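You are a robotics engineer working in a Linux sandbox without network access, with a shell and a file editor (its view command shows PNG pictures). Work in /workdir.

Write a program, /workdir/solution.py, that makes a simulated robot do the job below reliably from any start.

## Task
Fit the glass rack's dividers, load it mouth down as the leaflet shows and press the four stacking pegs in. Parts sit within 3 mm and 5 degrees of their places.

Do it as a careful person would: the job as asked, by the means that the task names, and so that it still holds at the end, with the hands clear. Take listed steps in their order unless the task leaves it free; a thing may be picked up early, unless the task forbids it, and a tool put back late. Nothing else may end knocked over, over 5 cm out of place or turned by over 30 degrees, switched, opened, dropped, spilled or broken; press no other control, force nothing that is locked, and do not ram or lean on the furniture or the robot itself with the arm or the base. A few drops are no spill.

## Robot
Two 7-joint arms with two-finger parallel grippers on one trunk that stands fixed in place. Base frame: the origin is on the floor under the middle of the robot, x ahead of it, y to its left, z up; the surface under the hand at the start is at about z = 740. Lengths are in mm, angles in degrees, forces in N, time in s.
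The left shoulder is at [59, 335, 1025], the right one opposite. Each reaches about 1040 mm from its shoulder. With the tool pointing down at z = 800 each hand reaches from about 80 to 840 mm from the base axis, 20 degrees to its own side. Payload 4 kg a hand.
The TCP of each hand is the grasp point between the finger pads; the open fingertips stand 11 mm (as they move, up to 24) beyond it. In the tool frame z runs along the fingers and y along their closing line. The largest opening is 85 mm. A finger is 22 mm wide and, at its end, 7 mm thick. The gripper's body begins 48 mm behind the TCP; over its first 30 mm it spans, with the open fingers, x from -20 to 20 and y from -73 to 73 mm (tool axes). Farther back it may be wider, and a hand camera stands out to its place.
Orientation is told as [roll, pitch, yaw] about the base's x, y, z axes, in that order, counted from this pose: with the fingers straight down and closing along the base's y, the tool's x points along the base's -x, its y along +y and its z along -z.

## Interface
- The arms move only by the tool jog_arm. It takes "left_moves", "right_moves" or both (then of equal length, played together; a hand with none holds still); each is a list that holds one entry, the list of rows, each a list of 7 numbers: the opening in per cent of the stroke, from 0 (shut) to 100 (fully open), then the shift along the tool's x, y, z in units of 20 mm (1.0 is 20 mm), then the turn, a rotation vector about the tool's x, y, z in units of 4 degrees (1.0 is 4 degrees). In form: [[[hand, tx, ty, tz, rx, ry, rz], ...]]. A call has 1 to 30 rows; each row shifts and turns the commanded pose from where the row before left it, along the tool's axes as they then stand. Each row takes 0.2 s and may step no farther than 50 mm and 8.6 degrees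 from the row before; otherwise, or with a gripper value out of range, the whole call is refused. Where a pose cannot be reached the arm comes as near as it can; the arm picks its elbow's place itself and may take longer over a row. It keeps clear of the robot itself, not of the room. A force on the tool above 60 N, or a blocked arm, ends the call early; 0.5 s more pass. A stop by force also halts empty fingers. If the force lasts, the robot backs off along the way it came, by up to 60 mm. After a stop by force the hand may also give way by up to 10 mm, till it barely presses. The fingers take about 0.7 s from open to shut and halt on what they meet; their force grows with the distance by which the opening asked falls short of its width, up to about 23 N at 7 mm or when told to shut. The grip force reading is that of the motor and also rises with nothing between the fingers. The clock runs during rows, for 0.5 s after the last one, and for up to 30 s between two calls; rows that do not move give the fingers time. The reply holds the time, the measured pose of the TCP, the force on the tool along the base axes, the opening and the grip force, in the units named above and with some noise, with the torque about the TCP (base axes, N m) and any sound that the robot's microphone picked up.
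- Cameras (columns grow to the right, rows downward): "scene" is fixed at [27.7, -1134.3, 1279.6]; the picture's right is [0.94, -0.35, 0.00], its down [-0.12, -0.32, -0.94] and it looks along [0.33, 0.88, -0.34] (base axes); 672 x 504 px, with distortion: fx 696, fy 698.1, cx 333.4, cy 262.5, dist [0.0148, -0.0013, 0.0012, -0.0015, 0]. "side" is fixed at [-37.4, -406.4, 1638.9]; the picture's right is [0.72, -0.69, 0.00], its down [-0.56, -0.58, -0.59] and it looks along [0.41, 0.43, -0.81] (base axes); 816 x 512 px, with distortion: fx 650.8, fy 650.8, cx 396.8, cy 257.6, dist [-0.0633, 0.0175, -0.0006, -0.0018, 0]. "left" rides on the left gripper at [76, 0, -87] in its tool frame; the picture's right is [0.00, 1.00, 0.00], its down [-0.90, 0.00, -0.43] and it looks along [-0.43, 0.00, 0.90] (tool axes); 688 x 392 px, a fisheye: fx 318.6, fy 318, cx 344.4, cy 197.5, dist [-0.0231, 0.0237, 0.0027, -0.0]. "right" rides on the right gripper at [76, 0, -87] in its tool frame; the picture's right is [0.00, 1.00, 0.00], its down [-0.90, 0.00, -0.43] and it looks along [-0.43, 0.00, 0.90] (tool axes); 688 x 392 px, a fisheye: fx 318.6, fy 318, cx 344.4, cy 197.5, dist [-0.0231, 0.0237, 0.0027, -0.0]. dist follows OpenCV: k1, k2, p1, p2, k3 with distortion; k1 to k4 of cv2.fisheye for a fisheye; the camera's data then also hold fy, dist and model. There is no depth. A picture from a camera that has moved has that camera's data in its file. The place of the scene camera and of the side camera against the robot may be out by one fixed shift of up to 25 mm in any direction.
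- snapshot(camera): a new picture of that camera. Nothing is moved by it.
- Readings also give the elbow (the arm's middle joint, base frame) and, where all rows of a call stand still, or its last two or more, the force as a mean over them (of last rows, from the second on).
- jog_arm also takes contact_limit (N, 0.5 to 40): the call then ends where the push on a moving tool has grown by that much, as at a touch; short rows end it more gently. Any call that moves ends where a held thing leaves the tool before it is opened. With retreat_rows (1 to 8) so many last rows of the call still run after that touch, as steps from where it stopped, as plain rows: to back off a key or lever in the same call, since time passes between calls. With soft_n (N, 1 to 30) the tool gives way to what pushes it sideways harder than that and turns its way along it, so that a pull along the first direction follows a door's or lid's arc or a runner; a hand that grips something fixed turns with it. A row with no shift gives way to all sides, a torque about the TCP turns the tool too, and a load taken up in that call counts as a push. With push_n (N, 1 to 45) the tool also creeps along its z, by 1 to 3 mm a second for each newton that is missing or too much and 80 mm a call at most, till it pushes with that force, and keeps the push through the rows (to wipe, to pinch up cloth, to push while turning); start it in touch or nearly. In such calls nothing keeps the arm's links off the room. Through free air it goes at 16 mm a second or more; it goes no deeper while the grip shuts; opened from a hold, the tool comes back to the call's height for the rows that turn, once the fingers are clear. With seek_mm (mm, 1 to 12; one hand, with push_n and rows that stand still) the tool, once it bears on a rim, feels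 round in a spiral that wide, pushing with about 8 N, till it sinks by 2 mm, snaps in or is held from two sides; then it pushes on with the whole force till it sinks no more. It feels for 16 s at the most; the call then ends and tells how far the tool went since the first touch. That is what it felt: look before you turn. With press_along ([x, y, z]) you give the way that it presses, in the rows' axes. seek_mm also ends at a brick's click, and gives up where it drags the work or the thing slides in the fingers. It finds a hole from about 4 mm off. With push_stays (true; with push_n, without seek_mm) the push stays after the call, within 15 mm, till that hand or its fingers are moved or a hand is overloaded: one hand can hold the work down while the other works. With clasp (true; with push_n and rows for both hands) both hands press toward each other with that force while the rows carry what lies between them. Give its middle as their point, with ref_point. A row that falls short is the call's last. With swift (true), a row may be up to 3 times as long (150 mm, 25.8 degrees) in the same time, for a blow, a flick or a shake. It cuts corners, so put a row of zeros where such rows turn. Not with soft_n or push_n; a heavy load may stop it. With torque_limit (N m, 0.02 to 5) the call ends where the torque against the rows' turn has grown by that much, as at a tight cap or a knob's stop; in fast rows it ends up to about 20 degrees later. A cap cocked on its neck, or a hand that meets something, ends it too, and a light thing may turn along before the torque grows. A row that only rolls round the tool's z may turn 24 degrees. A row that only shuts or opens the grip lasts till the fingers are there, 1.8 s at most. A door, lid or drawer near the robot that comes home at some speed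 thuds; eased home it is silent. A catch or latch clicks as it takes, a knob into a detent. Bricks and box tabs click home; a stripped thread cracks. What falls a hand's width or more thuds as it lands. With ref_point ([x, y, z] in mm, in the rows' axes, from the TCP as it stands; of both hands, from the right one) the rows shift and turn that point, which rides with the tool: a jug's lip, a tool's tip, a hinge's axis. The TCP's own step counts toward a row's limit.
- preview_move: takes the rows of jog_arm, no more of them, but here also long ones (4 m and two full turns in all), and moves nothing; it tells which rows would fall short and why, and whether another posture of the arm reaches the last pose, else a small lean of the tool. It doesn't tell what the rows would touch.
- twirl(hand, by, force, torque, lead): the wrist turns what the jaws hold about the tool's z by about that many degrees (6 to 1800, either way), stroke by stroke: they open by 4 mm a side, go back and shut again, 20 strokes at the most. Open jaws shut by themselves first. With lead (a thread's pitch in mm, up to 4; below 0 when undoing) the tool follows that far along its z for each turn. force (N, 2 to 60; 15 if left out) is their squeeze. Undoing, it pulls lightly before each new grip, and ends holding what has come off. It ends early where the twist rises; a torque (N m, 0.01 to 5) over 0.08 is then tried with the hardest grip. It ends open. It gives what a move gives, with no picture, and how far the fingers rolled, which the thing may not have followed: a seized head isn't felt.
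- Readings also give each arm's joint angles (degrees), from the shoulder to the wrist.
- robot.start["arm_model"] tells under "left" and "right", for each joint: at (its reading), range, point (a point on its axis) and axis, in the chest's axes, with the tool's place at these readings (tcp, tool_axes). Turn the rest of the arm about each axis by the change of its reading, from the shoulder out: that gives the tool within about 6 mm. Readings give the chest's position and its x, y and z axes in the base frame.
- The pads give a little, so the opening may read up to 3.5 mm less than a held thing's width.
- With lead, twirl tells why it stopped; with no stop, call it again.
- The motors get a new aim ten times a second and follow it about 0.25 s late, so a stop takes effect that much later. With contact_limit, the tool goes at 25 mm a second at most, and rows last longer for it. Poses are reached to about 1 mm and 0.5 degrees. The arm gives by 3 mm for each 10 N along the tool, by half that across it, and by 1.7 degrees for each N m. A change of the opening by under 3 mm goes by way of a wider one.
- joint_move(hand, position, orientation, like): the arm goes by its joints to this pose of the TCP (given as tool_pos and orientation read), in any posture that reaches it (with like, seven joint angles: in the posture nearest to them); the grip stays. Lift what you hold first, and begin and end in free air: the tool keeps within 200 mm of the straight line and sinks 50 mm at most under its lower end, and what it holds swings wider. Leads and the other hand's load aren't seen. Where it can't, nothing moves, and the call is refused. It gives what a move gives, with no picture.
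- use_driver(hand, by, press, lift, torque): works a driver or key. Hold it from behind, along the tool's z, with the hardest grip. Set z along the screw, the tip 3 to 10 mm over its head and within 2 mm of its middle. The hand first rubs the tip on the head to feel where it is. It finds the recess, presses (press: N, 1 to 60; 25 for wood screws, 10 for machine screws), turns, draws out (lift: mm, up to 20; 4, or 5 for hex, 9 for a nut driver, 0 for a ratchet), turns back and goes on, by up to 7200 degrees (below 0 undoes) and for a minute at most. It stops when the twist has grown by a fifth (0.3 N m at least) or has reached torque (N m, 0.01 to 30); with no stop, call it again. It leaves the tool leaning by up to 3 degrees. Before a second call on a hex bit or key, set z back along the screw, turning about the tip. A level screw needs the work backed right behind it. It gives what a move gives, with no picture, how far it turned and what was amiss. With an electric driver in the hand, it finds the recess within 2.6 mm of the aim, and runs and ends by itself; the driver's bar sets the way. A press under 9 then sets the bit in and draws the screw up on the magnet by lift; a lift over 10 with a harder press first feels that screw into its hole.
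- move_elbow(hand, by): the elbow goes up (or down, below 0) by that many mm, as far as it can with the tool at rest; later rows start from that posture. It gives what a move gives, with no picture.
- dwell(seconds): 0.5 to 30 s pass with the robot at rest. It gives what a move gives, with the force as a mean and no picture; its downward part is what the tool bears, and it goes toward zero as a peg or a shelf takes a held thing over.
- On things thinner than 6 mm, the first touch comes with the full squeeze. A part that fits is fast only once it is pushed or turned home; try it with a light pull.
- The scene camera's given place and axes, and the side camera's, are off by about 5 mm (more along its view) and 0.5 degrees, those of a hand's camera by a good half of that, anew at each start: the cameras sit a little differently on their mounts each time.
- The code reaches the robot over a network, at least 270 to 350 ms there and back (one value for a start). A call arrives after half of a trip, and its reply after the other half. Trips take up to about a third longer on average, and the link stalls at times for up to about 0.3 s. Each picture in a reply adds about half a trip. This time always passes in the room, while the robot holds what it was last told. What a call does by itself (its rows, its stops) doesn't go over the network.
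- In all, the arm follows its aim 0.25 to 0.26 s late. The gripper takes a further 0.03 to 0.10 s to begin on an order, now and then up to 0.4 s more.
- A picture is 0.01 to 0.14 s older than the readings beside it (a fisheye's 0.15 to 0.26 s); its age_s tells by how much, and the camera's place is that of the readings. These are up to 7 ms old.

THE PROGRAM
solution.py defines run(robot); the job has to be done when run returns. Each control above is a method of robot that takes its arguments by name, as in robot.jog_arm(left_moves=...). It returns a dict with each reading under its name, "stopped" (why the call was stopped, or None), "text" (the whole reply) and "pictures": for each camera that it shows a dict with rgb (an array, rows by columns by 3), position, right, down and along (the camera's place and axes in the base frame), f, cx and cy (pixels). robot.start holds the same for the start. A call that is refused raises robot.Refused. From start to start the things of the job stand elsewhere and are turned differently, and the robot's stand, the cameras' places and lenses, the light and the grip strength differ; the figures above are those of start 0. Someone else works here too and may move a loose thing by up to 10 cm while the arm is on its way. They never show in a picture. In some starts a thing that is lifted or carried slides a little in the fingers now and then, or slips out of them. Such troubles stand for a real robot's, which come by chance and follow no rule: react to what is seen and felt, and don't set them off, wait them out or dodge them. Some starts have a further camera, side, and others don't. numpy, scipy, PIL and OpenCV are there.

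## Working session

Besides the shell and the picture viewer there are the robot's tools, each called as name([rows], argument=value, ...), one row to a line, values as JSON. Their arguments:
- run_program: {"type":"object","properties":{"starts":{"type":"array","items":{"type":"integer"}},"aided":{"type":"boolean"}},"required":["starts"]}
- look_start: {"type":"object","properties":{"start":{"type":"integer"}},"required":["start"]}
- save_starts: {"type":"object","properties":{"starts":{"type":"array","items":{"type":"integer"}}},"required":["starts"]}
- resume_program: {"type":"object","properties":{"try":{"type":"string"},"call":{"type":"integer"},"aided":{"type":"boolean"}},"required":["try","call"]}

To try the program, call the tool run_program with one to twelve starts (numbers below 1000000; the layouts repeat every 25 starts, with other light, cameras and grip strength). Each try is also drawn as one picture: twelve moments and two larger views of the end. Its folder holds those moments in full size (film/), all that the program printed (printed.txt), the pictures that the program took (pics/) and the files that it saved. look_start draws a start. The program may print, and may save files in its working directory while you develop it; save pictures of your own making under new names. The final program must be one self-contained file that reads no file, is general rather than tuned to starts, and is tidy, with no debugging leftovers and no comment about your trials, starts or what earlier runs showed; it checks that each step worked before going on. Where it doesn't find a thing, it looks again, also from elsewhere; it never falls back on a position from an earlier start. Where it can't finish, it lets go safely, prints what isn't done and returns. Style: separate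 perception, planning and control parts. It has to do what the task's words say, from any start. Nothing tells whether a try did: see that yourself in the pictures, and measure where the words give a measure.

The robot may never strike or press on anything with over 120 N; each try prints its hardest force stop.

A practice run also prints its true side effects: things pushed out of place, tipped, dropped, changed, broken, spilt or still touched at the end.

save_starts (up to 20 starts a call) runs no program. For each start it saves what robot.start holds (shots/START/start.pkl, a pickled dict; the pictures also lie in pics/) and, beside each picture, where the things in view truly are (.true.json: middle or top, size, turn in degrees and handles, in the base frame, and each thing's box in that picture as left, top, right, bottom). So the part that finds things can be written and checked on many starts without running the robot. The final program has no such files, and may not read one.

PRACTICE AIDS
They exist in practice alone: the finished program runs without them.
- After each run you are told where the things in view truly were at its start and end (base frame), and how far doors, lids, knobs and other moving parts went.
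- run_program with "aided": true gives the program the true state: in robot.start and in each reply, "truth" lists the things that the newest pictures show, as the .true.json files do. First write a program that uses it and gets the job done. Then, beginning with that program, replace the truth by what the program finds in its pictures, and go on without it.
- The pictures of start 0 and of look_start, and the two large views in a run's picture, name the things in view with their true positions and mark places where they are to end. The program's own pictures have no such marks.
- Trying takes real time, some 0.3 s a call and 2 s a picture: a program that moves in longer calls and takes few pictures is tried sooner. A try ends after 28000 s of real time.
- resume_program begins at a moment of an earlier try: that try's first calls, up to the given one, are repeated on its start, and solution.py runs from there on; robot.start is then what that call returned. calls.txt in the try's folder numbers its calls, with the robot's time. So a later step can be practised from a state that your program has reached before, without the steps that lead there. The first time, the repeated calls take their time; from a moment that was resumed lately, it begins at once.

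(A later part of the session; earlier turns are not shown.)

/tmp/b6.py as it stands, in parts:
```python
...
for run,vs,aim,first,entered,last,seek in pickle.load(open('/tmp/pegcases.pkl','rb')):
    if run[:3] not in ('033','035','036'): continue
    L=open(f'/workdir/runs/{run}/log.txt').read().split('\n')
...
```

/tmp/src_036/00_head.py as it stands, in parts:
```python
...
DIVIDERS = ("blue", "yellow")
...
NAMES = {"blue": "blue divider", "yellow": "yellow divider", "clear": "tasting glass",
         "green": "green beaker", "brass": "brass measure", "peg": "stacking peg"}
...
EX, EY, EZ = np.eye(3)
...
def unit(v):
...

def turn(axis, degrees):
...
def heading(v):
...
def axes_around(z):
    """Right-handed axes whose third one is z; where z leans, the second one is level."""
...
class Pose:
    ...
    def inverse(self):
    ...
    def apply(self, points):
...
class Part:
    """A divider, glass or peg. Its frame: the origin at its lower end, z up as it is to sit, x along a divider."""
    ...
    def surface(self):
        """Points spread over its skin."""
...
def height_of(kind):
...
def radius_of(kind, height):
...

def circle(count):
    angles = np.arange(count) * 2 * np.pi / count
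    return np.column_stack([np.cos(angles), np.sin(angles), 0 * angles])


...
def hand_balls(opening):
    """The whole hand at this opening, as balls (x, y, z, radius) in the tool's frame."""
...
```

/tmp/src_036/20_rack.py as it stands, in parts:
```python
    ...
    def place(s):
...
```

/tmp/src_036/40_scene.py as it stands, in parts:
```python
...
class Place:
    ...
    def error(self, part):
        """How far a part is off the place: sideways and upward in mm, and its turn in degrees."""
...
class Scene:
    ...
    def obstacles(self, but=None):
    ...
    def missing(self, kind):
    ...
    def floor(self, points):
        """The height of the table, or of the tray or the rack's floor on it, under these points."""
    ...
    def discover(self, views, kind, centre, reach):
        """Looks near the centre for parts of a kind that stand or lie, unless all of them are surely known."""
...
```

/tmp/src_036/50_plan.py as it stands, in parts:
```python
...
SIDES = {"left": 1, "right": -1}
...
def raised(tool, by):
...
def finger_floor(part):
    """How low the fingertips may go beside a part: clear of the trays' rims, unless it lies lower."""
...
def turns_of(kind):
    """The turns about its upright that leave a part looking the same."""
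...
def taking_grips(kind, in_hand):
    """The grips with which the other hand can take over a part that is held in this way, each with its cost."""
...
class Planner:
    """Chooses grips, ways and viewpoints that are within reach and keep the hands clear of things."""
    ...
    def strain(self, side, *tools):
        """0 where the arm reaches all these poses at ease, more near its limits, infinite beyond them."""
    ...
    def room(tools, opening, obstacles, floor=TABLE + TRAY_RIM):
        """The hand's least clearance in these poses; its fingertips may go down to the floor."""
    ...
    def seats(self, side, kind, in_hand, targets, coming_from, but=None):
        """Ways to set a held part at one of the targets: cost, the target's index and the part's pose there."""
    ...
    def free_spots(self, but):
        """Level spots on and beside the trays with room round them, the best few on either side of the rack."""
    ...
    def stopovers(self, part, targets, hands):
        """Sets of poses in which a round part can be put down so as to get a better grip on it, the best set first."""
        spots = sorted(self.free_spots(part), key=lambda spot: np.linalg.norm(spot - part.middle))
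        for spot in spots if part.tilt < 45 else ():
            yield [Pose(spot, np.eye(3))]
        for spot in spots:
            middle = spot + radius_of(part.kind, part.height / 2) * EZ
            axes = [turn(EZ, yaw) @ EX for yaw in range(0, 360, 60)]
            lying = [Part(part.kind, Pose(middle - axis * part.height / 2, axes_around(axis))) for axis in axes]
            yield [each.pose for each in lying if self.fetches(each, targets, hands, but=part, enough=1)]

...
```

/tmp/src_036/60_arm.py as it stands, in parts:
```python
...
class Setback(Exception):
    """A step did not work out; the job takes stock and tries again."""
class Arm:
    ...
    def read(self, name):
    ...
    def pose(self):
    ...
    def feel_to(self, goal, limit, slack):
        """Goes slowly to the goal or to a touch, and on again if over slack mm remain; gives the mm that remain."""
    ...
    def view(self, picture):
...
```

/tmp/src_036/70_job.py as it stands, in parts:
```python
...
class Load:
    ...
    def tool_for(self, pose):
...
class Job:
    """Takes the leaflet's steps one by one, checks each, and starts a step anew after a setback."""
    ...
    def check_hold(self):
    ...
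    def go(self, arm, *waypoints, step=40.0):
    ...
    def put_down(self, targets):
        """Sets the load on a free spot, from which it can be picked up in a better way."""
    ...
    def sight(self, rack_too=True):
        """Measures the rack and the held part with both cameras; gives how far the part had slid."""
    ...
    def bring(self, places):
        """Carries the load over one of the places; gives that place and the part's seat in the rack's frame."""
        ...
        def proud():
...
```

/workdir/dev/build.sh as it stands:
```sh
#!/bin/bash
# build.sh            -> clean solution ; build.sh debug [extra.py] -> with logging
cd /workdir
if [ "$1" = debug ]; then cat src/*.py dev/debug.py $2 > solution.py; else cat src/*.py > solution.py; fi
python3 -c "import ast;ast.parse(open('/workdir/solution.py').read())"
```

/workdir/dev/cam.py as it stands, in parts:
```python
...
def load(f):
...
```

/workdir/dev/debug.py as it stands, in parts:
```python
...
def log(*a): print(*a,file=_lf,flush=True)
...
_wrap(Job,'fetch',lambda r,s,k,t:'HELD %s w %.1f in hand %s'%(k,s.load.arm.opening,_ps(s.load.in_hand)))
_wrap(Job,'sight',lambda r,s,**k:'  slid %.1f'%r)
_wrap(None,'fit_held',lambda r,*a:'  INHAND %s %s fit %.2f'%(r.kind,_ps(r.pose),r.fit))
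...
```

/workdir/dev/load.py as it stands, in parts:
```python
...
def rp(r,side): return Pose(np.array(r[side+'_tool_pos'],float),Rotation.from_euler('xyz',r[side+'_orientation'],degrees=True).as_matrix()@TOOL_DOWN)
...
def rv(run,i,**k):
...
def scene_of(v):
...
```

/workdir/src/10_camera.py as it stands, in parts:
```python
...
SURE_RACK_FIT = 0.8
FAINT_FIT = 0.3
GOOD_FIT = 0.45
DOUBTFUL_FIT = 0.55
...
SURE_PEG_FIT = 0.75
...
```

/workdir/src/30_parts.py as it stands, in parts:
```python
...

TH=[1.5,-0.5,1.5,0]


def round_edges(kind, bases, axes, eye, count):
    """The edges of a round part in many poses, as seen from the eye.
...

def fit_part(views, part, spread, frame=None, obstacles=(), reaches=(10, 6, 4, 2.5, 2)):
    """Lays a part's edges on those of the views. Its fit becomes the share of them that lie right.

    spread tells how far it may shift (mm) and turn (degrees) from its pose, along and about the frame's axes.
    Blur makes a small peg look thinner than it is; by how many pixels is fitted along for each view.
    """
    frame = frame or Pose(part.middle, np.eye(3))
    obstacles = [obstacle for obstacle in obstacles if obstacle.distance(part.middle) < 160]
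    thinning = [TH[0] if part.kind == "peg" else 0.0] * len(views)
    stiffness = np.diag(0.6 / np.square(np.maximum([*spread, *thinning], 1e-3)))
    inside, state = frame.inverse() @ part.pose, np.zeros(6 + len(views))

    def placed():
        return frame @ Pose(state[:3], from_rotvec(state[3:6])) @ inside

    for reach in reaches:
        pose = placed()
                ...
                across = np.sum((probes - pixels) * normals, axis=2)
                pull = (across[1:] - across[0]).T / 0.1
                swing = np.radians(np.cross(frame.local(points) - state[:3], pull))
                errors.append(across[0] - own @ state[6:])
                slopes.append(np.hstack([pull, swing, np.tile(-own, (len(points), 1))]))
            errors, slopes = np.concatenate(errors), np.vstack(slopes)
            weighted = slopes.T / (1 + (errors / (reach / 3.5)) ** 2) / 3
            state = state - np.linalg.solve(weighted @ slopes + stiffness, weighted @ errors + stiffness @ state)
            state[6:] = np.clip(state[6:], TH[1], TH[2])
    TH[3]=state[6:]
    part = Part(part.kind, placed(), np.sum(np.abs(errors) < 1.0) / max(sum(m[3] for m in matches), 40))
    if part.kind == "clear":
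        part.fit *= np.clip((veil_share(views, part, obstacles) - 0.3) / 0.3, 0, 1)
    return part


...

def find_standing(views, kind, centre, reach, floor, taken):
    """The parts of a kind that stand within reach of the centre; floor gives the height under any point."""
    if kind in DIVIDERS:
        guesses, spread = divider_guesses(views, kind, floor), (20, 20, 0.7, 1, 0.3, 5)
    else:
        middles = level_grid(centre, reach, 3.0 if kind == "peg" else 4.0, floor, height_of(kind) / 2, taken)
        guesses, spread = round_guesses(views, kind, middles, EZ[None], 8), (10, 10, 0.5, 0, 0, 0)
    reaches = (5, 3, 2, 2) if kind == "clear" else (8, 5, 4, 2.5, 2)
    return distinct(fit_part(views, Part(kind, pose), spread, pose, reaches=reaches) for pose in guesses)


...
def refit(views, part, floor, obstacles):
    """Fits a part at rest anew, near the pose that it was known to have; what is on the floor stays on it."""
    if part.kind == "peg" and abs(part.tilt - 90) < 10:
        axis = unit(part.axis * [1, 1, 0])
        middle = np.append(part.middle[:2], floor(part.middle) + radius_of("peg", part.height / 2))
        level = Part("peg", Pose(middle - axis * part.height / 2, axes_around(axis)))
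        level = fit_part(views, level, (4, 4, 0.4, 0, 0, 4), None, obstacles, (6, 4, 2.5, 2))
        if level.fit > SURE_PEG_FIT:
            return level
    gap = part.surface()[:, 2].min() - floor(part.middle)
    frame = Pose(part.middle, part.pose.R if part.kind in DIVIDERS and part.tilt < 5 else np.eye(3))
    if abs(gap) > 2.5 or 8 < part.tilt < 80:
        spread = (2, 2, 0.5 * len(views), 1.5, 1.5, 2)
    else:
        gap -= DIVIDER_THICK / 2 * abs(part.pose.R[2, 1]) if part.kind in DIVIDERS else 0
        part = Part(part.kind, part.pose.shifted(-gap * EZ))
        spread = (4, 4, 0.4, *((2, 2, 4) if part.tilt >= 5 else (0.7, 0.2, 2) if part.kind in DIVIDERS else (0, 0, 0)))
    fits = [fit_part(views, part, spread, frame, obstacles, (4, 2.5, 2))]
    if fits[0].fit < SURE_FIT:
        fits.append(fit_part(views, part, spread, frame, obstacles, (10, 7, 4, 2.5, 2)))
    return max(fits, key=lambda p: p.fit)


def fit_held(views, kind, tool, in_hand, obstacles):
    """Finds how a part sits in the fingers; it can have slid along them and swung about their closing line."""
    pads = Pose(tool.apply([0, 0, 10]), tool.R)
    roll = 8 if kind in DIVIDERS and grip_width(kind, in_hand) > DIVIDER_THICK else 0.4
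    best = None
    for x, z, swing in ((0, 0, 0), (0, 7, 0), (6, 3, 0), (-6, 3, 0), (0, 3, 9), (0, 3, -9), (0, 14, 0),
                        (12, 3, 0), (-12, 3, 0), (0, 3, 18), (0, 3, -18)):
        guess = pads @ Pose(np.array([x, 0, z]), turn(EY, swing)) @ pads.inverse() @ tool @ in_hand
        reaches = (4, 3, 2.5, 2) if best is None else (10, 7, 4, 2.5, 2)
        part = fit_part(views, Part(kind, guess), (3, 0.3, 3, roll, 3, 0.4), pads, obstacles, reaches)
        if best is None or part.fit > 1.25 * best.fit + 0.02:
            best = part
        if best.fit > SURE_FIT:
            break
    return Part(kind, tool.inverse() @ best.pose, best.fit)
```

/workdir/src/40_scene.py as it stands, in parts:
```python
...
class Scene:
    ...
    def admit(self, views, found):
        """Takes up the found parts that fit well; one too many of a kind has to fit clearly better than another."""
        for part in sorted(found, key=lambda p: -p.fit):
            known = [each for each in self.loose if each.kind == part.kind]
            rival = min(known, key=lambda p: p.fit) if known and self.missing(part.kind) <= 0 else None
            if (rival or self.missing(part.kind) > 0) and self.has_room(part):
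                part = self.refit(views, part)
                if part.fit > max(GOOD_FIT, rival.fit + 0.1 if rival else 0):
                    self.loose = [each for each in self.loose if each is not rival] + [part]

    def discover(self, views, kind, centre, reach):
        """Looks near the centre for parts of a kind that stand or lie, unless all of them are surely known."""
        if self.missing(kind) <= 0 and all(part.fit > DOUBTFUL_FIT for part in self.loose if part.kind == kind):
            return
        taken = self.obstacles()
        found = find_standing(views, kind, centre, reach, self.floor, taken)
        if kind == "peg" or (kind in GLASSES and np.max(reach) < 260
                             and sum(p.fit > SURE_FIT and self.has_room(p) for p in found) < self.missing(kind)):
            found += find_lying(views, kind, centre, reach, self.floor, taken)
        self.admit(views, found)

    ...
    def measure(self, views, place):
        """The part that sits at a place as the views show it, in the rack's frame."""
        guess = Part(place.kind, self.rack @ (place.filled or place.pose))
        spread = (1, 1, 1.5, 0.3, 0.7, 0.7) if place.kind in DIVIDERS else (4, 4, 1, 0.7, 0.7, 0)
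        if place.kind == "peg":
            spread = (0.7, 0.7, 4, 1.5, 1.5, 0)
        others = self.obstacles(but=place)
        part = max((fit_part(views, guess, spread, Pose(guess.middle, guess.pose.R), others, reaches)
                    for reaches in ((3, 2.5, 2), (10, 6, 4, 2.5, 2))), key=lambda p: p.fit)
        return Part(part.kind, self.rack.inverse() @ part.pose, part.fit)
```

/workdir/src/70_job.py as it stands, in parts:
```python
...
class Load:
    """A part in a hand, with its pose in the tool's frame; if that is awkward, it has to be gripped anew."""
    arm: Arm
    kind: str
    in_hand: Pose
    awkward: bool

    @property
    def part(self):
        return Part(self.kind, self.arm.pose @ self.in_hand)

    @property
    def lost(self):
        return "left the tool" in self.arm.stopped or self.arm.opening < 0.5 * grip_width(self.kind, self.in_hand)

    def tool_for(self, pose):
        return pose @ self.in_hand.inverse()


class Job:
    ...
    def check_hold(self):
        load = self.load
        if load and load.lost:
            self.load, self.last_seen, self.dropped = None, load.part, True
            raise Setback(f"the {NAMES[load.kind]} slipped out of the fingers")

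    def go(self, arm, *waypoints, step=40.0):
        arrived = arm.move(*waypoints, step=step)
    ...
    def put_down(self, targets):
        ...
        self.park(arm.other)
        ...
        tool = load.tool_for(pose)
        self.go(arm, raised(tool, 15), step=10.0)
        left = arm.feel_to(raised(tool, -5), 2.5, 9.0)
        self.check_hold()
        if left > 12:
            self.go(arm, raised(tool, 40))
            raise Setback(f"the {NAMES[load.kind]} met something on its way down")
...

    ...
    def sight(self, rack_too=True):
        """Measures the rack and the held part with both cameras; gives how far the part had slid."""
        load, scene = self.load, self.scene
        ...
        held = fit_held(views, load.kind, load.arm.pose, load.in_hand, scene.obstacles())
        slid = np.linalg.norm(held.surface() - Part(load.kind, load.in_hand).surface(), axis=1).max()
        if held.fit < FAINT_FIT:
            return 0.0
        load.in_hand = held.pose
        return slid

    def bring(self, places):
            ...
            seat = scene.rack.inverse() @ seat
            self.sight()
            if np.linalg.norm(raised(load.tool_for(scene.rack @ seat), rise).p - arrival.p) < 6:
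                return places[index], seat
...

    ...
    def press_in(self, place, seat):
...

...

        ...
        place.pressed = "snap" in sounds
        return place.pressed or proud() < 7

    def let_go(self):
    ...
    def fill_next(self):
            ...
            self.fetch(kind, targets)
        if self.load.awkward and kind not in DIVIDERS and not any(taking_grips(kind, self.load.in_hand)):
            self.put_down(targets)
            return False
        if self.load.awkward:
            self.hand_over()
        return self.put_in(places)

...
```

```bash
cd /workdir; sed -i "/skew 0 /d; s/if run\[:3\] not in ('033','035','036'): continue/if run[:3] not in ('025','026','033','035','036'): continue/" /tmp/b6.py; timeout 400 python3 /tmp/b6.py
sed -i 's/thinning = \[TH\[0\] if part.kind == "peg" else 0.0\] \* len(views)/thinning = np.broadcast_to(TH[0] if part.kind == "peg" else 0.0, len(views))/' src/30_parts.py
cat > /tmp/b7.py <<'E'
exec(open('/workdir/dev/load.py').read())
rows=[]
for run,vs,side,tool,ih,ih2,seek,err,tilt,fit in pickle.load(open('/tmp/pegcases2.pkl','rb')):
    tool,ih,ih2=Pose(*tool),Pose(*ih),Pose(*ih2)
    lean=np.degrees(np.arctan2(ih.R[0,2],-ih.R[2,2]))
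    if abs(lean)<20: continue
    V=[rv(run,i) for i in vs]; S=scene_of(V[1])
    y=unit(tool.R[:,1]*[1,1,0]); x=np.cross(y,EZ); ref=tool.apply(ih2.p); r=[lean,seek,x@(tool.apply(ih.p)-ref)]
    TH[:3]=0,0,0; h=fit_held(V,'peg',tool,ih,S.obstacles()); r+=[x@(tool.apply(h.pose.p)-ref),h.fit]
    r+=[r[-2]-x@err]
    for th in ((0,0,0),([3,0],-2,3),([3,0.5],-2,3)):
        TH[:3]=th; h=fit_held(V,'peg',tool,ih2,S.obstacles()); r+=[x@(tool.apply(h.pose.p)-ref),h.fit]
    rows.append((lean,'%-13s'%run+' '.join('%6.2f'%v for v in r)))
for _,l in sorted(rows): print(l)
E
echo "              lean   seek  oldpre oldheld fit   felt | none  fit |  own   fit |  own+.5 fit"; timeout 500 python3 /tmp/b7.py
```

```text
227
              lean   seek  oldpre oldheld fit   felt | none  fit |  own   fit |  own+.5 fit
035_start268 -60.44   0.00  -1.31  -0.56   0.77   1.30   0.40   0.84   1.44   0.79   1.44   0.79
036_start302 -60.35   0.00   1.20   3.59   0.71   3.01   3.10   0.70   2.65   0.83   2.65   0.83
033_start69  -60.26   0.00   1.63   2.99   0.64   1.86   7.05   0.76   1.77   0.62   1.78   0.62
033_start118 -60.21   0.00  -3.76  -4.03   0.81  -3.17  -1.22   0.88   0.22   0.81   0.22   0.81
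035_start97  -60.14   0.00  -4.06  -0.56   0.67  -0.32   0.45   0.81  -0.02   0.84  -0.12   0.84
035_start193 -60.07   1.00  -3.41  -1.62   0.56   0.18  -0.12   0.73  -0.19   0.74  -0.19   0.74
025_start202 -59.98   0.00   1.33  -0.25   0.71   0.66  -0.40   0.72  -0.29   0.74  -0.31   0.74
035_start43  -59.97   1.00  -3.13  -2.19   0.65   3.26  -0.38   0.70  -0.90   0.70  -0.90   0.70
033_start143 -59.96   1.00  -3.45  -4.19   0.69  -0.92  -0.45   0.59   1.77   0.67   1.77   0.67
033_start68  -59.90   1.00  -3.85  -3.85   0.58  -2.77  -0.65   0.61  -2.30   0.70  -2.30   0.70
035_start243 -59.83   0.00  -2.19   1.01   0.62  -1.64   1.89   0.63   1.05   0.63   1.05   0.63
036_start168 -59.71   1.00  -3.61   1.84   0.77   6.72   0.36   0.65   0.79   0.64   0.79   0.64
035_start94  -59.65   1.00  -5.64  -3.65   0.75  -1.28  -1.47   0.67  -2.29   0.73  -0.67   0.77
033_start73  -45.06   0.00   1.58  -0.41   0.70  -0.88  -1.01   0.73  -1.06   0.76  -0.68   0.64
035_start98  -44.81   0.00   1.46  -0.10   0.88   0.55  -0.26   0.90  -0.25   0.91  -0.40   0.91
025_start204 -30.50   0.00   0.19   1.35   0.73   0.44   1.35   0.73   1.43   0.73   1.43   0.76
036_start304 -30.10   0.00   0.04   0.09   0.82  -0.40   0.09   0.82   0.27   0.82   0.19   0.82
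033_start93  -30.10   0.00   0.48   1.67   0.83  -0.17   1.64   0.83   1.18   0.85   1.13   0.85
036_start300 -30.00   1.00  -0.15   0.51   0.77  -1.38   0.55   0.77   1.86   0.74   1.24   0.84
035_start218 -30.00   0.00   0.45   1.90   0.75   1.42   1.84   0.75   1.42   0.73   1.37   0.72
025_start211 -30.00   0.00   0.33  -1.21   0.95  -0.30  -1.21   0.95  -1.45   0.98  -1.46   0.98
033_start74   29.90   0.00  -0.07  -0.83   0.49  -0.78  -0.77   0.48  -0.89   0.44   0.25   0.64
033_start73   29.90   1.00  -0.13   3.01   0.85   3.01   3.00   0.83   2.78   0.83   2.90   0.78
033_start118  29.90   1.00  -0.14   2.16   0.70   1.60   3.26   0.61   0.03   0.50   0.23   0.40
033_start143  30.00   1.00  -0.24   3.16   0.81   2.27   3.09   0.78   2.94   0.61   2.98   0.69
036_start168  30.00   1.00  -0.03   1.02   0.50  -1.05   1.99   0.55   0.93   0.71   0.94   0.72
033_start68   30.00   1.00  -0.05   1.72   0.57   0.54   1.66   0.54   0.34   0.47   2.26   0.72
025_start200  30.00   0.00  -0.07   1.81   0.66   0.42   1.81   0.68  -0.86   0.68  -0.90   0.68
035_start43   30.00   0.00  -0.05   0.39   0.27   1.13   0.39   0.27   0.42   0.28   0.32   0.43
026_start215  30.20   0.00  -0.10   1.24   0.68   0.05   1.37   0.63   0.65   0.57   0.55   0.57
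035_start99   30.20   0.00  -0.07   1.14   0.57   1.15   1.15   0.57   2.25   0.87   2.25   0.87
035_start193  30.20   0.00  -0.09   0.64   0.55   0.84   0.64   0.55   0.49   0.57   0.24   0.60
035_start98   30.20   0.00  -0.04   3.77   0.62   3.64   1.56   0.38   1.63   0.38   1.64   0.38
035_start243  30.30   0.00  -0.05   3.53   0.67   3.56   2.43   0.51  -0.06   0.68   0.18   0.65
035_start268  30.60   0.00  -0.06   2.28   0.91   2.80   2.25   0.89   2.23   0.88   2.25   0.88
025_start205  45.10   0.00  -0.05   0.11   0.40   0.09   0.13   0.30   0.17   0.40   0.16   0.40
036_start305  45.10   0.00  -0.16  -0.33   0.42   1.72  -4.07   0.83   0.11   0.35  -4.32   0.79
036_start300  59.78   0.00   0.06   0.38   0.50  -0.78   0.42   0.47   0.05   0.50   0.05   0.50
025_start210  75.18   1.00  -0.82  -1.02   0.72  -5.12  -0.95   0.68  -0.90   0.68  -0.81   0.68
036_start304  90.00   0.00   0.80  -0.34   0.57   0.41  -0.43   0.57  -0.06   0.58  -0.08   0.58
025_start204  90.04   0.00   0.20  -1.72   0.81  -1.68  -1.62   0.78  -0.59   0.80  -0.54   0.80
033_start72   90.29   1.00  -0.08  -0.16   0.75  -0.44  -0.18   0.75   0.06   0.75   0.04   0.75
033_start73   90.30   0.00  -0.94   1.31   0.85   2.21   1.28   0.85   1.55   0.87   1.42   0.89
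035_start97   90.32   0.00  -0.67   0.17   0.81   0.25   0.35   0.80   0.04   0.78   0.12   0.78
036_start302  90.32   0.00  -0.68   0.48   0.65   0.17   0.51   0.65   0.35   0.65   0.35   0.65
```

```bash
cd /workdir; python3 - <<'E'
def sub(path, *pairs):
    s=open(path).read()
    for a,b in pairs:
        assert s.count(a)==1,(path,a,s.count(a))
        s=s.replace(a,b)
    open(path,'w').write(s)
sub('src/10_camera.py',("FAINT_FIT = 0.3\n","STRAY_FIT = 0.2\nFAINT_FIT = 0.3\n"))
sub('src/30_parts.py',
 ("TH=[1.5,-0.5,1.5,0]\n\n\n",""),
 ("obstacles=(), reaches=(10, 6, 4, 2.5, 2)):\n    \"\"\"Lays a part's","obstacles=(), reaches=(10, 6, 4, 2.5, 2), loose=True):\n    \"\"\"Lays a part's"),
 ("    Blur makes a small peg look thinner than it is; by how many pixels is fitted along for each view.\n",
  "    Against the bright table a loose peg looks thinner than it is; by how many pixels is fitted for each view.\n"),
 ('    thinning = np.broadcast_to(TH[0] if part.kind == "peg" else 0.0, len(views))\n',
  '    thinning = [1.5 if loose and part.kind == "peg" else 0.0] * len(views)\n'),
 ("np.clip(state[6:], TH[1], TH[2])\n    TH[3]=state[6:]\n","np.clip(state[6:], -0.5, 1.5)\n"),
 ("pads, obstacles, reaches)\n","pads, obstacles, reaches, loose=False)\n"),
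 ('''    if part.kind == "peg" and abs(part.tilt - 90) < 10:
        axis = unit(part.axis * [1, 1, 0])
        middle = np.append(part.middle[:2], floor(part.middle) + radius_of("peg", part.height / 2))
        level = Part("peg", Pose(middle - axis * part.height / 2, axes_around(axis)))
        level =''','''    if part.kind == "peg" and abs(part.tilt - 90) < 10:
        level = laid_down("peg", np.append(part.middle[:2], floor(part.middle)), heading(part.axis))
        level ='''))
sub('src/00_head.py',
 ("def circle(count):",'''def laid_down(kind, spot, yaw):
    """A round part that lies level with its middle over a spot of the floor."""
    axis, half = turn(EZ, yaw) @ EX, height_of(kind) / 2
    return Part(kind, Pose(spot + radius_of(kind, half) * EZ - half * axis, axes_around(axis)))


def circle(count):'''))
sub('src/50_plan.py',
 ('''            middle = spot + radius_of(part.kind, part.height / 2) * EZ
            axes = [turn(EZ, yaw) @ EX for yaw in range(0, 360, 60)]
            lying = [Part(part.kind, Pose(middle - axis * part.height / 2, axes_around(axis))) for axis in axes]
''','''            lying = [laid_down(part.kind, spot, yaw) for yaw in range(0, 360, 60)]
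'''))
sub('src/40_scene.py',
 ('''        for part in sorted(found, key=lambda p: -p.fit):
            known =''','''        seen = self.loose + found
        self.loose = [part for part in self.loose if not is_phantom(part, seen)]
        for part in sorted((part for part in found if not is_phantom(part, seen)), key=lambda p: -p.fit):
            known ='''),
 ('''        if self.missing(kind) <= 0 and all(part.fit > DOUBTFUL_FIT for part in self.loose if part.kind == kind):
            return
        taken = self.obstacles()
''','''        least = SURE_PEG_FIT if kind == "peg" else DOUBTFUL_FIT
        doubtful = [part for part in self.loose if part.kind == kind and part.fit < least]
        if self.missing(kind) <= 0 and not doubtful:
            return
        taken = [obstacle for obstacle in self.obstacles() if kind != "peg" or obstacle not in doubtful]
'''),
 ("others, reaches)\n","others, reaches, loose=False)\n"))
sub('src/30_parts.py',
 ("def find_standing(",'''def is_phantom(part, others):
    """Whether a part is only a worse reading of a peg close by, as when a lying one is taken for a standing one."""
    return part.kind == "peg" and part.fit < SURE_PEG_FIT and any(
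        other.kind == "peg" and other.fit > max(SURE_PEG_FIT, part.fit + 0.15)
        and np.linalg.norm(other.middle - part.middle) < 40 for other in others)


def find_standing('''))
sub('src/70_job.py',
 ('''    """A part in a hand, with its pose in the tool's frame; if that is awkward, it has to be gripped anew."""''',
  '''    """A part in a hand, with its pose in the tool's frame. If that is awkward or in doubt, it is gripped anew."""'''),
 ("    awkward: bool\n","    awkward: bool\n    doubts: int = 0\n"),
 ('''        self.go(arm, raised(tool, 15), step=10.0)
        left = arm.feel_to(raised(tool, -5), 2.5, 9.0)
        self.check_hold()
        if left > 12:
''','''        self.go(arm, raised(tool, 40 if load.doubts else 15), step=10.0)
        left = arm.feel_to(raised(tool, -5), 2.5, 9.0)
        self.check_hold()
        if left > 12 and not load.doubts:
'''),
 ("gives how far the part had slid.","gives how well the part's outline fits."),
 ('''        slid = np.linalg.norm(held.surface() - Part(load.kind, load.in_hand).surface(), axis=1).max()
        if held.fit < FAINT_FIT:
            return 0.0
        load.in_hand = held.pose
        return slid
''','''        if held.fit > FAINT_FIT:
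            load.in_hand = held.pose
        return held.fit
'''),
 ('''            self.sight()
            if np.linalg.norm(raised(load.tool_for(scene''','''            if self.sight() < STRAY_FIT and load.kind not in DIVIDERS:
                load.doubts += 1
                raise Setback(f"the {NAMES[load.kind]} does not sit in the fingers as it should")
            if np.linalg.norm(raised(load.tool_for(scene'''),
 ('''        return place.pressed or proud() < 7
''','''        if place.pressed or proud() > 7 or self.sight(rack_too=False) < FAINT_FIT:
            return place.pressed
        aside, up, turned = place.error(Part("peg", self.scene.rack.inverse() @ self.load.part.pose))
        return aside < 3 and up < 7 and turned < 8
'''),
 ('''            self.sight()
            raise Setback(f"the {NAMES[kind]} met something on its way in")''','''            self.load.doubts += 1
            self.sight()
            raise Setback(f"the {NAMES[kind]} met something on its way in")'''),
 ('''        if self.load.awkward and kind not in DIVIDERS and not any(taking_grips(kind, self.load.in_hand)):
            self.put_down(targets)
            return False
        if self.load.awkward:
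''','''        load = self.load
        if kind not in DIVIDERS and (load.doubts > 1 or (load.awkward and not any(taking_grips(kind, load.in_hand)))):
            self.put_down(targets)
            return False
        if load.awkward:
'''))
E
sed -i "s/'  slid %.1f'%r/None/" dev/debug.py; dev/build.sh; python3 dev/unused.py; awk 'length>120{print FILENAME": "FNR}' src/*.py; cat dev/resume.py
```

```text
undefined set()
# python3 dev/resume.py RUN VIEW [more places to fill]  -> /tmp/res.py ; prints the call to resume from
import sys,pickle,re,base64,numpy as np,os,glob
run,i=sys.argv[1],int(sys.argv[2]); more=int(sys.argv[3]) if len(sys.argv)>3 else 1
ld=lambda j:pickle.load(open(f'/workdir/runs/{run}/v{j:03d}.pkl','rb'))[1]
m=ld(i); other='left' if m['side']=='right' else 'right'
casts={}
for j in range(1,i+1): q=ld(j); casts[q['side']]=q['cast']
model=pickle.load(open('/workdir/shots/0/start.pkl','rb'))['arm_model']
blob=base64.b64encode(pickle.dumps(dict(scene=m['scene'],mounts={m['side']:m['mount'],other:m['other_mount']},casts=casts,model=model))).decode()
open('/tmp/res.py','w').write('''
import base64 as _b64
_S=_pk.loads(_b64.b64decode(%r)); _MORE=%d
_pi=Planner.__init__
Planner.__init__=lambda s,sc,st:_pi(s,sc,{'arm_model':_S['model'],**st})
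def _survey(self):
    d=_S['scene']; T=lambda t: None if t is None else Pose(*t); sc=self.scene
    sc.rack=T(d['rack']); sc.leaflet=Leaflet(T(d['leaflet']))
    sc.places=[Place(k,T(a),T(b),b is not None) for k,a,b in d['places']]; sc.loose=[Part(k,T(a),0.9) for k,a in d['loose']]
    sc.fittings=[Block(T(a),h) for a,h in d['fittings']]; sc.trays=[T(t) for t in d['trays']]
    for s,a in self.arms.items(): a.set_mount(_S['mounts'][s]); a.casts=[_S['casts'][s]]*9
    if d['load']: a=self.arms[d['load'][0]]; a.asked=0; self.load=Load(a,d['load'][1],T(d['load'][2]),False)
    _S['stop']=sum(bool(p.filled) for p in sc.places)+_MORE
    return True
Job.survey=_survey
_fn=Job.fill_next
class _Done(Exception): pass
def _fn2(self):
    if sum(bool(p.filled) for p in self.scene.places)>=_S['stop']: raise _Done
    return _fn(self)
Job.fill_next=_fn2
_do=Job.do
def _do2(self):
    try: _do(self)
    except _Done: pass
Job.do=_do2
'''%(blob,more))
calls=[l.split() for l in open(f'/workdir/runs/{run}/calls.txt')]
snaps=[int(c[0]) for c in calls if c[-1]=='snapshot']
n_own=len(glob.glob(f'/workdir/runs/{run}/v*.pkl'))
print('resume at call',snaps[len(snaps)-n_own+i-1],'loose',[(k,a[0].round()) for k,a in m['scene']['loose'] if k in sys.argv[4:]])
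```

```bash
cd /workdir; cat > /tmp/b8.py <<'E'
exec(open('/workdir/dev/load.py').read())
import re
for f in sorted(glob.glob('/workdir/runs/03[356]*_start*/log.txt')):
    run=f.split('/')[-2]; L=open(f).read().split('\n')
    if not any(l.startswith('SURVEY') for l in L): continue
    n=next(i for i,l in enumerate(L) if l.startswith('SURVEY'))
    cal=[i for i,l in enumerate(L[:n]) if l.startswith('CAL')][-2:]
    looks=[(i,int(m[1]),m[2]) for i,l in enumerate(L) if (m:=re.match(r'\s+look v(\d+) (\w+)',l))]
    after=next(v for i,v,s in looks if i>n); A=rv(run,after); S=scene_of(A)
    mts={A.r['side']:A.r['mount'],('left' if A.r['side']=='right' else 'right'):A.r['other_mount']}
    old=[p for p in S.loose if p.kind=='peg']; S.loose=[p for p in S.loose if p.kind not in('peg',)]
    for side,c in zip(SIDES,cal):
        cnt=int(L[c].split()[2]); before=[v for i,v,s in looks if i<c][-cnt:]; nxt=[v for i,v,s in looks if i>c][:2]
        ids=before+nxt; V=[rv(run,i,mount=mts[side]) for i in ids[:1]+ids[-3:]]
        S.discover(V,'peg',(560,S.rack.p[1]+SIDES[side]*290),(360,330))
    new=[p for p in S.loose if p.kind=='peg']
    print('%-13s'%run,len(old),len(new),' | '.join('t%.0f f%.2f d%.0f'%(p.tilt,p.fit,min(np.linalg.norm(p.middle-o.middle) for o in old)) for p in new),flush=True)
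E
timeout 570 python3 /tmp/b8.py
```

```text
033_start118  4 4 t0 f0.97 d0 | t0 f0.90 d1 | t0 f0.89 d1 | t90 f0.85 d1
033_start143  4 4 t0 f0.84 d1 | t0 f0.81 d0 | t90 f0.79 d1 | t0 f0.79 d1
033_start18   4 4 t0 f0.94 d0 | t0 f0.85 d0 | t90 f0.84 d1 | t0 f0.81 d2
033_start43   4 4 t0 f0.94 d1 | t0 f0.93 d1 | t90 f0.83 d1 | t0 f0.87 d0
033_start68   4 4 t0 f0.89 d1 | t90 f0.82 d1 | t0 f0.86 d0 | t0 f0.84 d0
033_start69   4 4 t0 f0.95 d2 | t0 f0.98 d1 | t0 f0.84 d1 | t92 f0.74 d2
033_start70   4 4 t0 f0.98 d0 | t0 f0.92 d0 | t0 f0.82 d0 | t0 f0.97 d0
033_start71   4 4 t0 f0.86 d0 | t0 f0.93 d1 | t0 f0.97 d0 | t0 f0.89 d0
033_start72   4 4 t0 f1.00 d0 | t0 f0.97 d0 | t90 f0.97 d0 | t0 f0.90 d0
033_start73   4 4 t90 f0.96 d1 | t0 f0.91 d0 | t0 f0.89 d0 | t90 f0.85 d1
033_start74   4 4 t1 f0.90 d3 | t0 f0.94 d0 | t0 f0.86 d1 | t0 f0.80 d0
033_start93   4 4 t0 f0.91 d0 | t0 f0.91 d1 | t0 f0.89 d1 | t90 f0.87 d1
035_start193  4 4 t0 f0.96 d0 | t0 f0.95 d0 | t0 f0.93 d0 | t90 f0.86 d0
035_start218  4 4 t0 f0.85 d1 | t92 f0.81 d1 | t0 f0.83 d0 | t0 f0.83 d0
035_start243  4 4 t0 f0.98 d0 | t0 f0.93 d1 | t0 f0.92 d0 | t90 f0.81 d1
035_start268  4 4 t0 f0.98 d0 | t0 f0.96 d0 | t90 f0.88 d0 | t0 f0.85 d0
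035_start43   4 4 t0 f0.95 d0 | t0 f0.93 d1 | t0 f0.91 d0 | t90 f0.84 d1
035_start94   4 4 t0 f1.00 d0 | t0 f0.91 d1 | t0 f0.89 d0 | t93 f0.77 d1
035_start95   4 4 t0 f0.95 d0 | t0 f0.89 d0 | t0 f0.95 d0 | t0 f0.69 d0
035_start96   4 4 t0 f0.80 d2 | t0 f0.69 d4 | t0 f1.00 d1 | t0 f0.65 d2
035_start97   4 4 t90 f1.00 d0 | t0 f0.90 d0 | t0 f0.77 d0 | t0 f0.73 d1
035_start98   4 4 t90 f1.00 d0 | t0 f0.90 d0 | t0 f0.93 d0 | t90 f0.79 d0
035_start99   4 4 t0 f0.95 d0 | t0 f0.91 d0 | t0 f0.89 d0 | t0 f0.95 d0
036_start168  4 4 t0 f0.94 d0 | t0 f0.91 d0 | t0 f0.89 d0 | t90 f0.82 d0
036_start300  4 4 t0 f0.78 d1 | t90 f0.88 d0 | t0 f0.82 d0 | t0 f0.62 d0
036_start301  4 4 t0 f0.95 d0 | t0 f0.95 d0 | t0 f0.91 d0 | t0 f0.89 d0
036_start302  4 4 t0 f0.97 d0 | t0 f0.89 d33 | t0 f0.86 d0 | t90 f0.90 d0
036_start303  4 4 t0 f0.93 d0 | t0 f0.95 d0 | t0 f0.90 d0 | t0 f0.97 d0
036_start304  4 4 t90 f0.99 d0 | t0 f0.98 d0 | t0 f0.94 d0 | t0 f0.81 d0
036_start305  4 4 t0 f0.94 d0 | t0 f0.82 d0 | t0 f0.85 d0 | t0 f0.81 d0
036_start306  4 4 t0 f1.00 d1 | t0 f0.95 d0 | t0 f0.93 d0 | t0 f0.96 d0
036_start307  4 4 t0 f0.93 d0 | t0 f0.84 d0 | t0 f0.83 d0 | t0 f0.82 d0
036_start308  4 4 t0 f0.96 d0 | t0 f0.91 d0 | t0 f0.97 d0 | t0 f0.84 d0
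036_start309  4 4 t0 f1.00 d1 | t0 f0.93 d0 | t0 f0.90 d0 | t0 f0.88 d1
036_start95   4 4 t0 f0.94 d0 | t0 f0.89 d0 | t0 f0.93 d0 | t0 f0.70 d0
```

```bash
cd /workdir; cat > /tmp/force.py <<'E'

_forced={'clear':1,'green':1,'brass':1,'peg':2}
_pin=Job.put_in
def _pin2(self,places):
    k=self.load.kind
    if _forced.get(k,0)>0 and getattr(self,'_lastforced',None)!=len([p for p in self.scene.places if p.filled]):
        _forced[k]-=1; self._lastforced=len([p for p in self.scene.places if p.filled])
        self.bring(places); self.load.doubts=2; log('!! FORCED',k)
        raise Setback('forced')
    return _pin(self,places)
Job.put_in=_pin2
E
dev/build.sh debug /tmp/force.py; cat dev/ev.sh
```

```text
#!/bin/bash
# ev.sh run [starts...] : the notable events of each start
r=$1; shift
for s in ${@:-$(ls -d /workdir/runs/${r}_start* | sed 's/.*start//' | sort -n)}; do echo "== $s"; grep -nE '^!!|preview NO|RELAY|^END|Traceback|Error|thud' /workdir/runs/${r}_start$s/log.txt | sed 's/ ([0-9.]*s)//' | cut -c1-${W:-170} | awk '{k=$0; sub(/^[0-9]*:/,"",k); if(k!=p) print; p=k}' | head -${N:-14}; done
```

run_program(starts=[302,168,73])

```text
start 302: the program ran to its end; ended at 1267 s after 716 calls; force stops 0; side effects: none; picture: runs/037_start302/film.png
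truly, at the start (base frame, mm): 
truly, at the end (base frame, mm): glass rack middle [516.0, 23.0, 770.0], turned -89.0 degrees; blue divider middle [483.0, 23.0, 773.0], turned -89.0 degrees; yellow divider middle [516.0, 56.0, 773.0], turned -179.0 degrees; blue divider middle [549.0, 23.0, 773.0], turned -89.0 degrees; yellow divider middle [516.0, -9.0, 773.0], turned -179.0 degrees; brass measure middle [449.0, 88.0, 784.0], turned 18.0 degrees; brass measure middle [451.0, -43.0, 784.0], turned 120.0 degrees; brass measure middle [450.0, 23.0, 784.0], turned 90.0 degrees; green beaker middle [516.0, 24.0, 787.0], turned 93.0 degrees; green beaker middle [515.0, 90.0, 787.0], turned 91.0 degrees; green beaker middle [516.0, -43.0, 787.0], turned 90.0 degrees; tasting glass middle [582.0, -42.0, 790.0], turned 91.0 degrees; tasting glass middle [582.0, 24.0, 790.0], turned 106.0 degrees; tasting glass middle [582.0, 90.0, 790.0], turned 94.0 degrees; stacking peg middle [622.0, 132.0, 815.0], turned -153.0 degrees; stacking peg middle [409.0, -86.0, 815.0], turned -33.0 degrees

start 168: the program ran to its end; ended at 1131 s after 650 calls; force stops 0; side effects: none; picture: runs/037_start168/film.png
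truly, at the start (base frame, mm): 
truly, at the end (base frame, mm): glass rack middle [613.0, -6.0, 770.0], turned -176.0 degrees; blue divider middle [610.0, 27.0, 773.0], turned -176.0 degrees; yellow divider middle [646.0, -4.0, 773.0], turned -86.0 degrees; blue divider middle [615.0, -39.0, 773.0], turned -176.0 degrees; yellow divider middle [580.0, -9.0, 773.0], turned -86.0 degrees; brass measure middle [541.0, 55.0, 784.0], turned -43.0 degrees; brass measure middle [674.0, 65.0, 784.0], turned 123.0 degrees; brass measure middle [608.0, 60.0, 784.0], turned 92.0 degrees; green beaker middle [547.0, -11.0, 787.0], turned 62.0 degrees; green beaker middle [613.0, -6.0, 787.0], turned 93.0 degrees; green beaker middle [679.0, -1.0, 787.0], turned 1.0 degrees; tasting glass middle [683.0, -66.0, 790.0], turned 62.0 degrees; tasting glass middle [618.0, -73.0, 790.0], turned 152.0 degrees; tasting glass middle [552.0, -77.0, 790.0], turned 48.0 degrees; stacking peg middle [728.0, -104.0, 815.0], turned -108.0 degrees; stacking peg middle [513.0, -122.0, 815.0], turned 157.0 degrees

start 73: the program ran to its end; ended at 945 s after 533 calls; force stops 0; side effects: none; picture: runs/037_start73/film.png
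truly, at the start (base frame, mm): 
truly, at the end (base frame, mm): glass rack middle [577.0, -116.0, 770.0], turned -89.0 degrees; blue divider middle [610.0, -115.0, 773.0], turned -89.0 degrees; yellow divider middle [577.0, -83.0, 773.0], turned -179.0 degrees; blue divider middle [544.0, -117.0, 773.0], turned -89.0 degrees; yellow divider middle [579.0, -149.0, 773.0], turned -178.0 degrees; brass measure middle [510.0, -117.0, 784.0], turned 46.0 degrees; brass measure middle [513.0, -185.0, 784.0], turned 91.0 degrees; brass measure middle [510.0, -52.0, 784.0], turned 76.0 degrees; green beaker middle [575.0, -50.0, 787.0], turned 137.0 degrees; green beaker middle [577.0, -116.0, 787.0], turned 32.0 degrees; green beaker middle [579.0, -183.0, 787.0], turned 91.0 degrees; tasting glass middle [643.0, -115.0, 790.0], turned -104.0 degrees; tasting glass middle [641.0, -48.0, 790.0], turned 76.0 degrees; tasting glass middle [645.0, -181.0, 790.0], turned 92.0 degrees; stacking peg middle [751.0, 151.0, 749.0], turned 89.0 degrees; stacking peg middle [462.0, 412.0, 750.0], turned -84.0 degrees
Stopped: there is no spot to put the stacking peg down on.
Not done: 4 of 4 of the kind 'stacking peg' not seen in place.
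```

```bash
cd /workdir; W=170 N=45 dev/ev.sh 037 | grep -vE "untwist|TUMBLED"; grep -n "" runs/037_start73/log.txt | sed -n '/PLAN .* peg/,$p' | grep -E "PLAN|HELD|INHAND" | cut -c1-200 | head
```

```text
== 73
170:!! FORCED clear
171:!! SETBACK in fill_next : forced
181:!! no route left [ 445.5  411.7 1030.3] [-0.  0. -0.] -> [614.1 161.  976.7] [-41.4  -7.3  10. ]
282:!! FORCED green
283:!! SETBACK in fill_next : forced
293:!! no route left [ 445.1  410.8 1030.7] [-0.1 -0.   0. ] -> [532.3 166.5 953.7] [-48.2  -3.   31.9]
392:!! FORCED brass
393:!! SETBACK in fill_next : forced
403:!! no route left [ 444.4  411.7 1030.9] [ 0. -0.  0.] -> [504.5 169.1 950.5] [-48.    5.5  21.9]
511:!! FORCED peg
512:!! SETBACK in fill_next : forced
517:!! SETBACK in put_down : there is no spot to put the stacking peg down on
520:!! SETBACK in put_down : there is no spot to put the stacking peg down on
523:!! SETBACK in put_down : there is no spot to put the stacking peg down on
526:!! SETBACK in put_down : there is no spot to put the stacking peg down on
529:!! SETBACK in put_down : there is no spot to put the stacking peg down on
532:!! SETBACK in put_down : there is no spot to put the stacking peg down on
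535:!! SETBACK in put_down : there is no spot to put the stacking peg down on
538:!! SETBACK in put_down : there is no spot to put the stacking peg down on
541:!! SETBACK in put_down : there is no spot to put the stacking peg down on
544:!! SETBACK in put_down : there is no spot to put the stacking peg down on
547:!! SETBACK in put_down : there is no spot to put the stacking peg down on
549:!! SETBACK in put_down : there is no spot to put the stacking peg down on
== 168
178:!! FORCED clear
179:!! SETBACK in fill_next : forced
286:!! FORCED green
287:!! SETBACK in fill_next : forced
355:!! no route right [ 559.2 -383.8  821.5] [-10.6 -10.6 -45. ] -> [675.9  -3.8 895.6] [-10.  -11.2 -41.7]
356:!! no route right [ 558.8 -384.3  821.5] [ -7.5 -13.  -30. ] -> [675.9  -3.8 895.6] [-10.  -11.2 -41.7]
402:!! FORCED brass
403:!! SETBACK in fill_next : forced
515:!! FORCED peg
516:!! SETBACK in fill_next : forced
538:!! no route right [ 623.1 -252.   772.9] [-25.8 -14.8 -60.2] -> [479.9  97.3 861.9] [ -12.1  -59.  -191.9]
573:!! FORCED peg
574:!! SETBACK in fill_next : forced
611:!! no route right [ 466.8 -340.4  938.5] [ 48.2  -2.9 -31.8] -> [649.9 -96.1 958.5] [ 39.5 -14.4 -20. ]
691:END 17
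== 302
68:!! no route left [636.1 332.1 796.6] [-0.1 -0.3 89.5] -> [482.9  13.3 870.4] [ 0.  -0.  90.5]
69:!! no route left [636.2 342.1 796.6] [-0.1 -0.3 89.5] -> [482.9  23.3 870.4] [ 0.  -0.  90.5]
70:!! no route left [636.1 325.1 796.6] [-0.1 -0.3 89.5] -> [483.    6.3 870.4] [ 0.  -0.  90.5]
170:!! FORCED clear
171:!! SETBACK in fill_next : forced
195:!! SETBACK in put_in : the tasting glass slipped out of the fingers
212:!! EXAMINED [ 606.  -330.8  788.4] t0 f0.69 | [ 609.1 -468.2  784. ] t0 f1.00 | [ 507.7 -242.6  788.9] t0 f0.70
265:!! no route left [501.  253.1 998.6] [-39.4 -14.4  20.1] -> [555.7 167.8 976.7] [-41.4  -7.3  10. ]
311:!! FORCED green
312:!! SETBACK in fill_next : forced
350:!! no route left [452.4 291.  974.2] [-39.3 -14.4  20.1] -> [489.  232.8 973.8] [-41.4  -7.3  10. ]
428:!! FORCED brass
429:!! SETBACK in fill_next : forced
528:!! LOST peg [337.2   1.8 749.5]
529:!! FOUND peg [348.6  30.2 767.5] tilt 0 fit 0.91
530:!! SETBACK in fetch : the stacking peg or its neighbours are not where they were
554:!! FORCED peg
555:!! SETBACK in fill_next : forced
577:!! SETBACK in fetch : the stacking peg or its neighbours are not where they were
634:!! FORCED peg
635:!! SETBACK in fill_next : forced
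750:END 17
489:PLAN left peg at [423.1  15.9 749.9] tilt 91 cost 88.0 skew 30 open 58 tool [428.2   7.6 766.7] [  0.6   0.4 121.7] end [ 454.9 -227.2  823.3] [  2.3 -90.  181.5] (7.7s)
500:HELD peg w 18.7 in hand [-37.    0.   16.8] ax[100   0  -1] yaw-161.6 (8.0s)
505:  INHAND peg [-44.2   0.3  17.3] ax[100   0  -2] yaw-172.2 fit 0.73 (0.1s)
510:  INHAND peg [-43.7   0.4  16.9] ax[100  -1  -3] yaw-175.2 fit 0.75 (0.1s)
```

```bash
cd /workdir; grep -A1 SURVEY runs/037_start302/log.txt | tail -1 | tr '|' '\n' | grep peg; sed -n '506,520p' runs/037_start73/log.txt | cut -c1-200; cat > /tmp/b9.py <<'E'
exec(open('/workdir/dev/load.py').read())
import re
run='037_start73'; last=max(int(f[-7:-4]) for f in glob.glob(f'/workdir/runs/{run}/v*.pkl'))
L=open(f'/workdir/runs/{run}/log.txt').read().split('\n')
i=[int(m[1]) for l in L[:511] if (m:=re.match(r'\s+look v(\d+)',l))][-2]
v=rv(run,i); S=scene_of(v); side,kind,ih=S.load
start=pickle.load(open('/workdir/shots/0/start.pkl','rb')); P=Planner(S,start)
hands={s:rp(v.r,s) for s in SIDES}; part=Part(kind,hands[side]@ih)
targets=[S.rack@p.pose for p in S.places if not p.filled]
print(part.tilt,ih.p,P.free_spots(part))
for poses in P.stopovers(part,targets,hands):
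    print(len(poses),[ (round(c),i) for c,i,_ in P.seats(side,kind,ih,poses,hands[side])])
    for pose in poses[:1]:
        for spin in turns_of(kind):
            tool=pose@spin@ih.inverse()
            if tool.R[2,2]<-0.9 and abs(tool.R[2,1])<0.3: print('   ',tool.p,P.strain(side,tool),P.room([tool],30,S.obstacles()+S.fittings,finger_floor(Part(kind,pose))),finger_floor(Part(kind,pose)),tool.apply(hand_balls(30)[:,:3])[:,2].min())
E
python3 /tmp/b9.py
```

```text
 peg [323.  308.9 767.5] t0 f0.98 
 peg [489.7 530.9 767.6] t0 f0.93 
 peg [436.1 465.4 753.8] t90 f0.88 
 peg [337.2   1.8 749.5] t90 f0.85 
     #497 l t816.7 n6 [ 456.  -227.2  860.5] e [ 0.   0.  -0.3] [  2. -89. 181.] F [ 0.2 -0.3  0.1] w 18.6    
     look v119 left [ 456.  -227.2  860.5] call 498
     look v120 right [ 391.4 -431.4  938.6] call 499
  rack [ 577.5 -116.2] 1.47 share 0.86 (0.0s)
  INHAND peg [-43.7   0.4  16.9] ax[100  -1  -3] yaw-175.2 fit 0.75 (0.1s)
!! FORCED peg
!! SETBACK in fill_next : forced
     #501 r t822.1 n16 [ 444.5 -488.6 1030.6] e [-0.5  0.2  0.6] [-0. -0. -0.] F [-0.8  0.4 -0.2] w 85.4    
     #503 l t834.0 n30 [ 446.6  355.3 1014.1] e [ 0.6  2.1 -0.5] [-0. -8. 16.] F [0.4 0.4 0.7] w 18.6    
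     #504 l t836.6 n8 [ 445.7  410.8 1028.9] e [ 0.7 -0.5 -1.1] [ 0. -0.  0.] F [ 0.9 -0.1 -0.1] w 18.6    
!! untwist left -> [ 444.7  411.6 1030. ] [-62.  33. -80.  93.  33.  82. 158.] (0.0s)
!! SETBACK in put_down : there is no spot to put the stacking peg down on
!! untwist right -> [ 444.5 -488.6 1029.9] [ -68.   52. -100.   90.   52.   98.  151.] (0.0s)
!! untwist left -> [ 444.9  411.4 1029.8] [-61.  33. -80.  93.  33.  82. 158.] (0.0s)
!! SETBACK in put_down : there is no spot to put the stacking peg down on
0.11685508895576696 [-44.22   0.3   17.29] [array([517.48, 412.61, 740.  ]), array([622.48, 412.53, 740.  ]), array([517.32, 192.61, 744.  ]), array([ 517.18, -436.19,  744.  ]), array([ 482.24, -360.16,  744.  ]), array([ 517.05, -618.19,  740.  ])]
1 []
1 []
1 []
1 []
1 []
1 []
6 []
    [ 499.26 -360.1   770.  ] inf 10.0 745.0 746.0130559444971
    [ 499.26 -364.37  769.46] inf -1.0 745.0 740.5939921410476
    [ 499.26 -355.83  769.42] inf -1.0 745.0 740.658181060656
6 []
    [ 534.2  -436.12  770.  ] inf 10.0 745.0 746.0130559444971
    [ 534.2  -440.4   769.46] inf -1.0 745.0 740.5939921410476
    [ 534.2  -431.86  769.42] inf -1.0 745.0 740.658181060656
6 []
    [ 534.07 -618.12  766.  ] inf 10.0 741.0 742.0130559444971
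    [ 534.07 -622.4   765.46] inf -1.0 741.0 736.5939921410476
    [ 534.07 -613.86  765.42] inf -1.0 741.0 736.658181060656
6 [(13, 0), (15, 1), (17, 5)]
    [534.34 192.67 770.  ] 0.0 10.0 745.0 746.0130559444971
    [534.34 188.4  769.46] 0.0 -1.0 745.0 740.5939921410476
    [534.34 196.94 769.42] 0.0 -1.0 745.0 740.658181060656
6 [(20, 0), (22, 1), (24, 5)]
    [534.5  412.67 766.  ] 0.0 10.0 741.0 742.0130559444971
    [534.5  408.4  765.46] 0.0 -1.0 741.0 736.5939921410476
    [534.5  416.94 765.42] 0.0 -1.0 741.0 736.658181060656
6 [(17, 0), (19, 1), (20, 5)]
    [639.5 412.6 766. ] 0.0 10.0 741.0 742.0130559444971
    [639.5  408.33 765.46] 0.0 -1.0 741.0 736.5939921410476
    [639.5  416.87 765.42] 0.0 -1.0 741.0 736.658181060656
```

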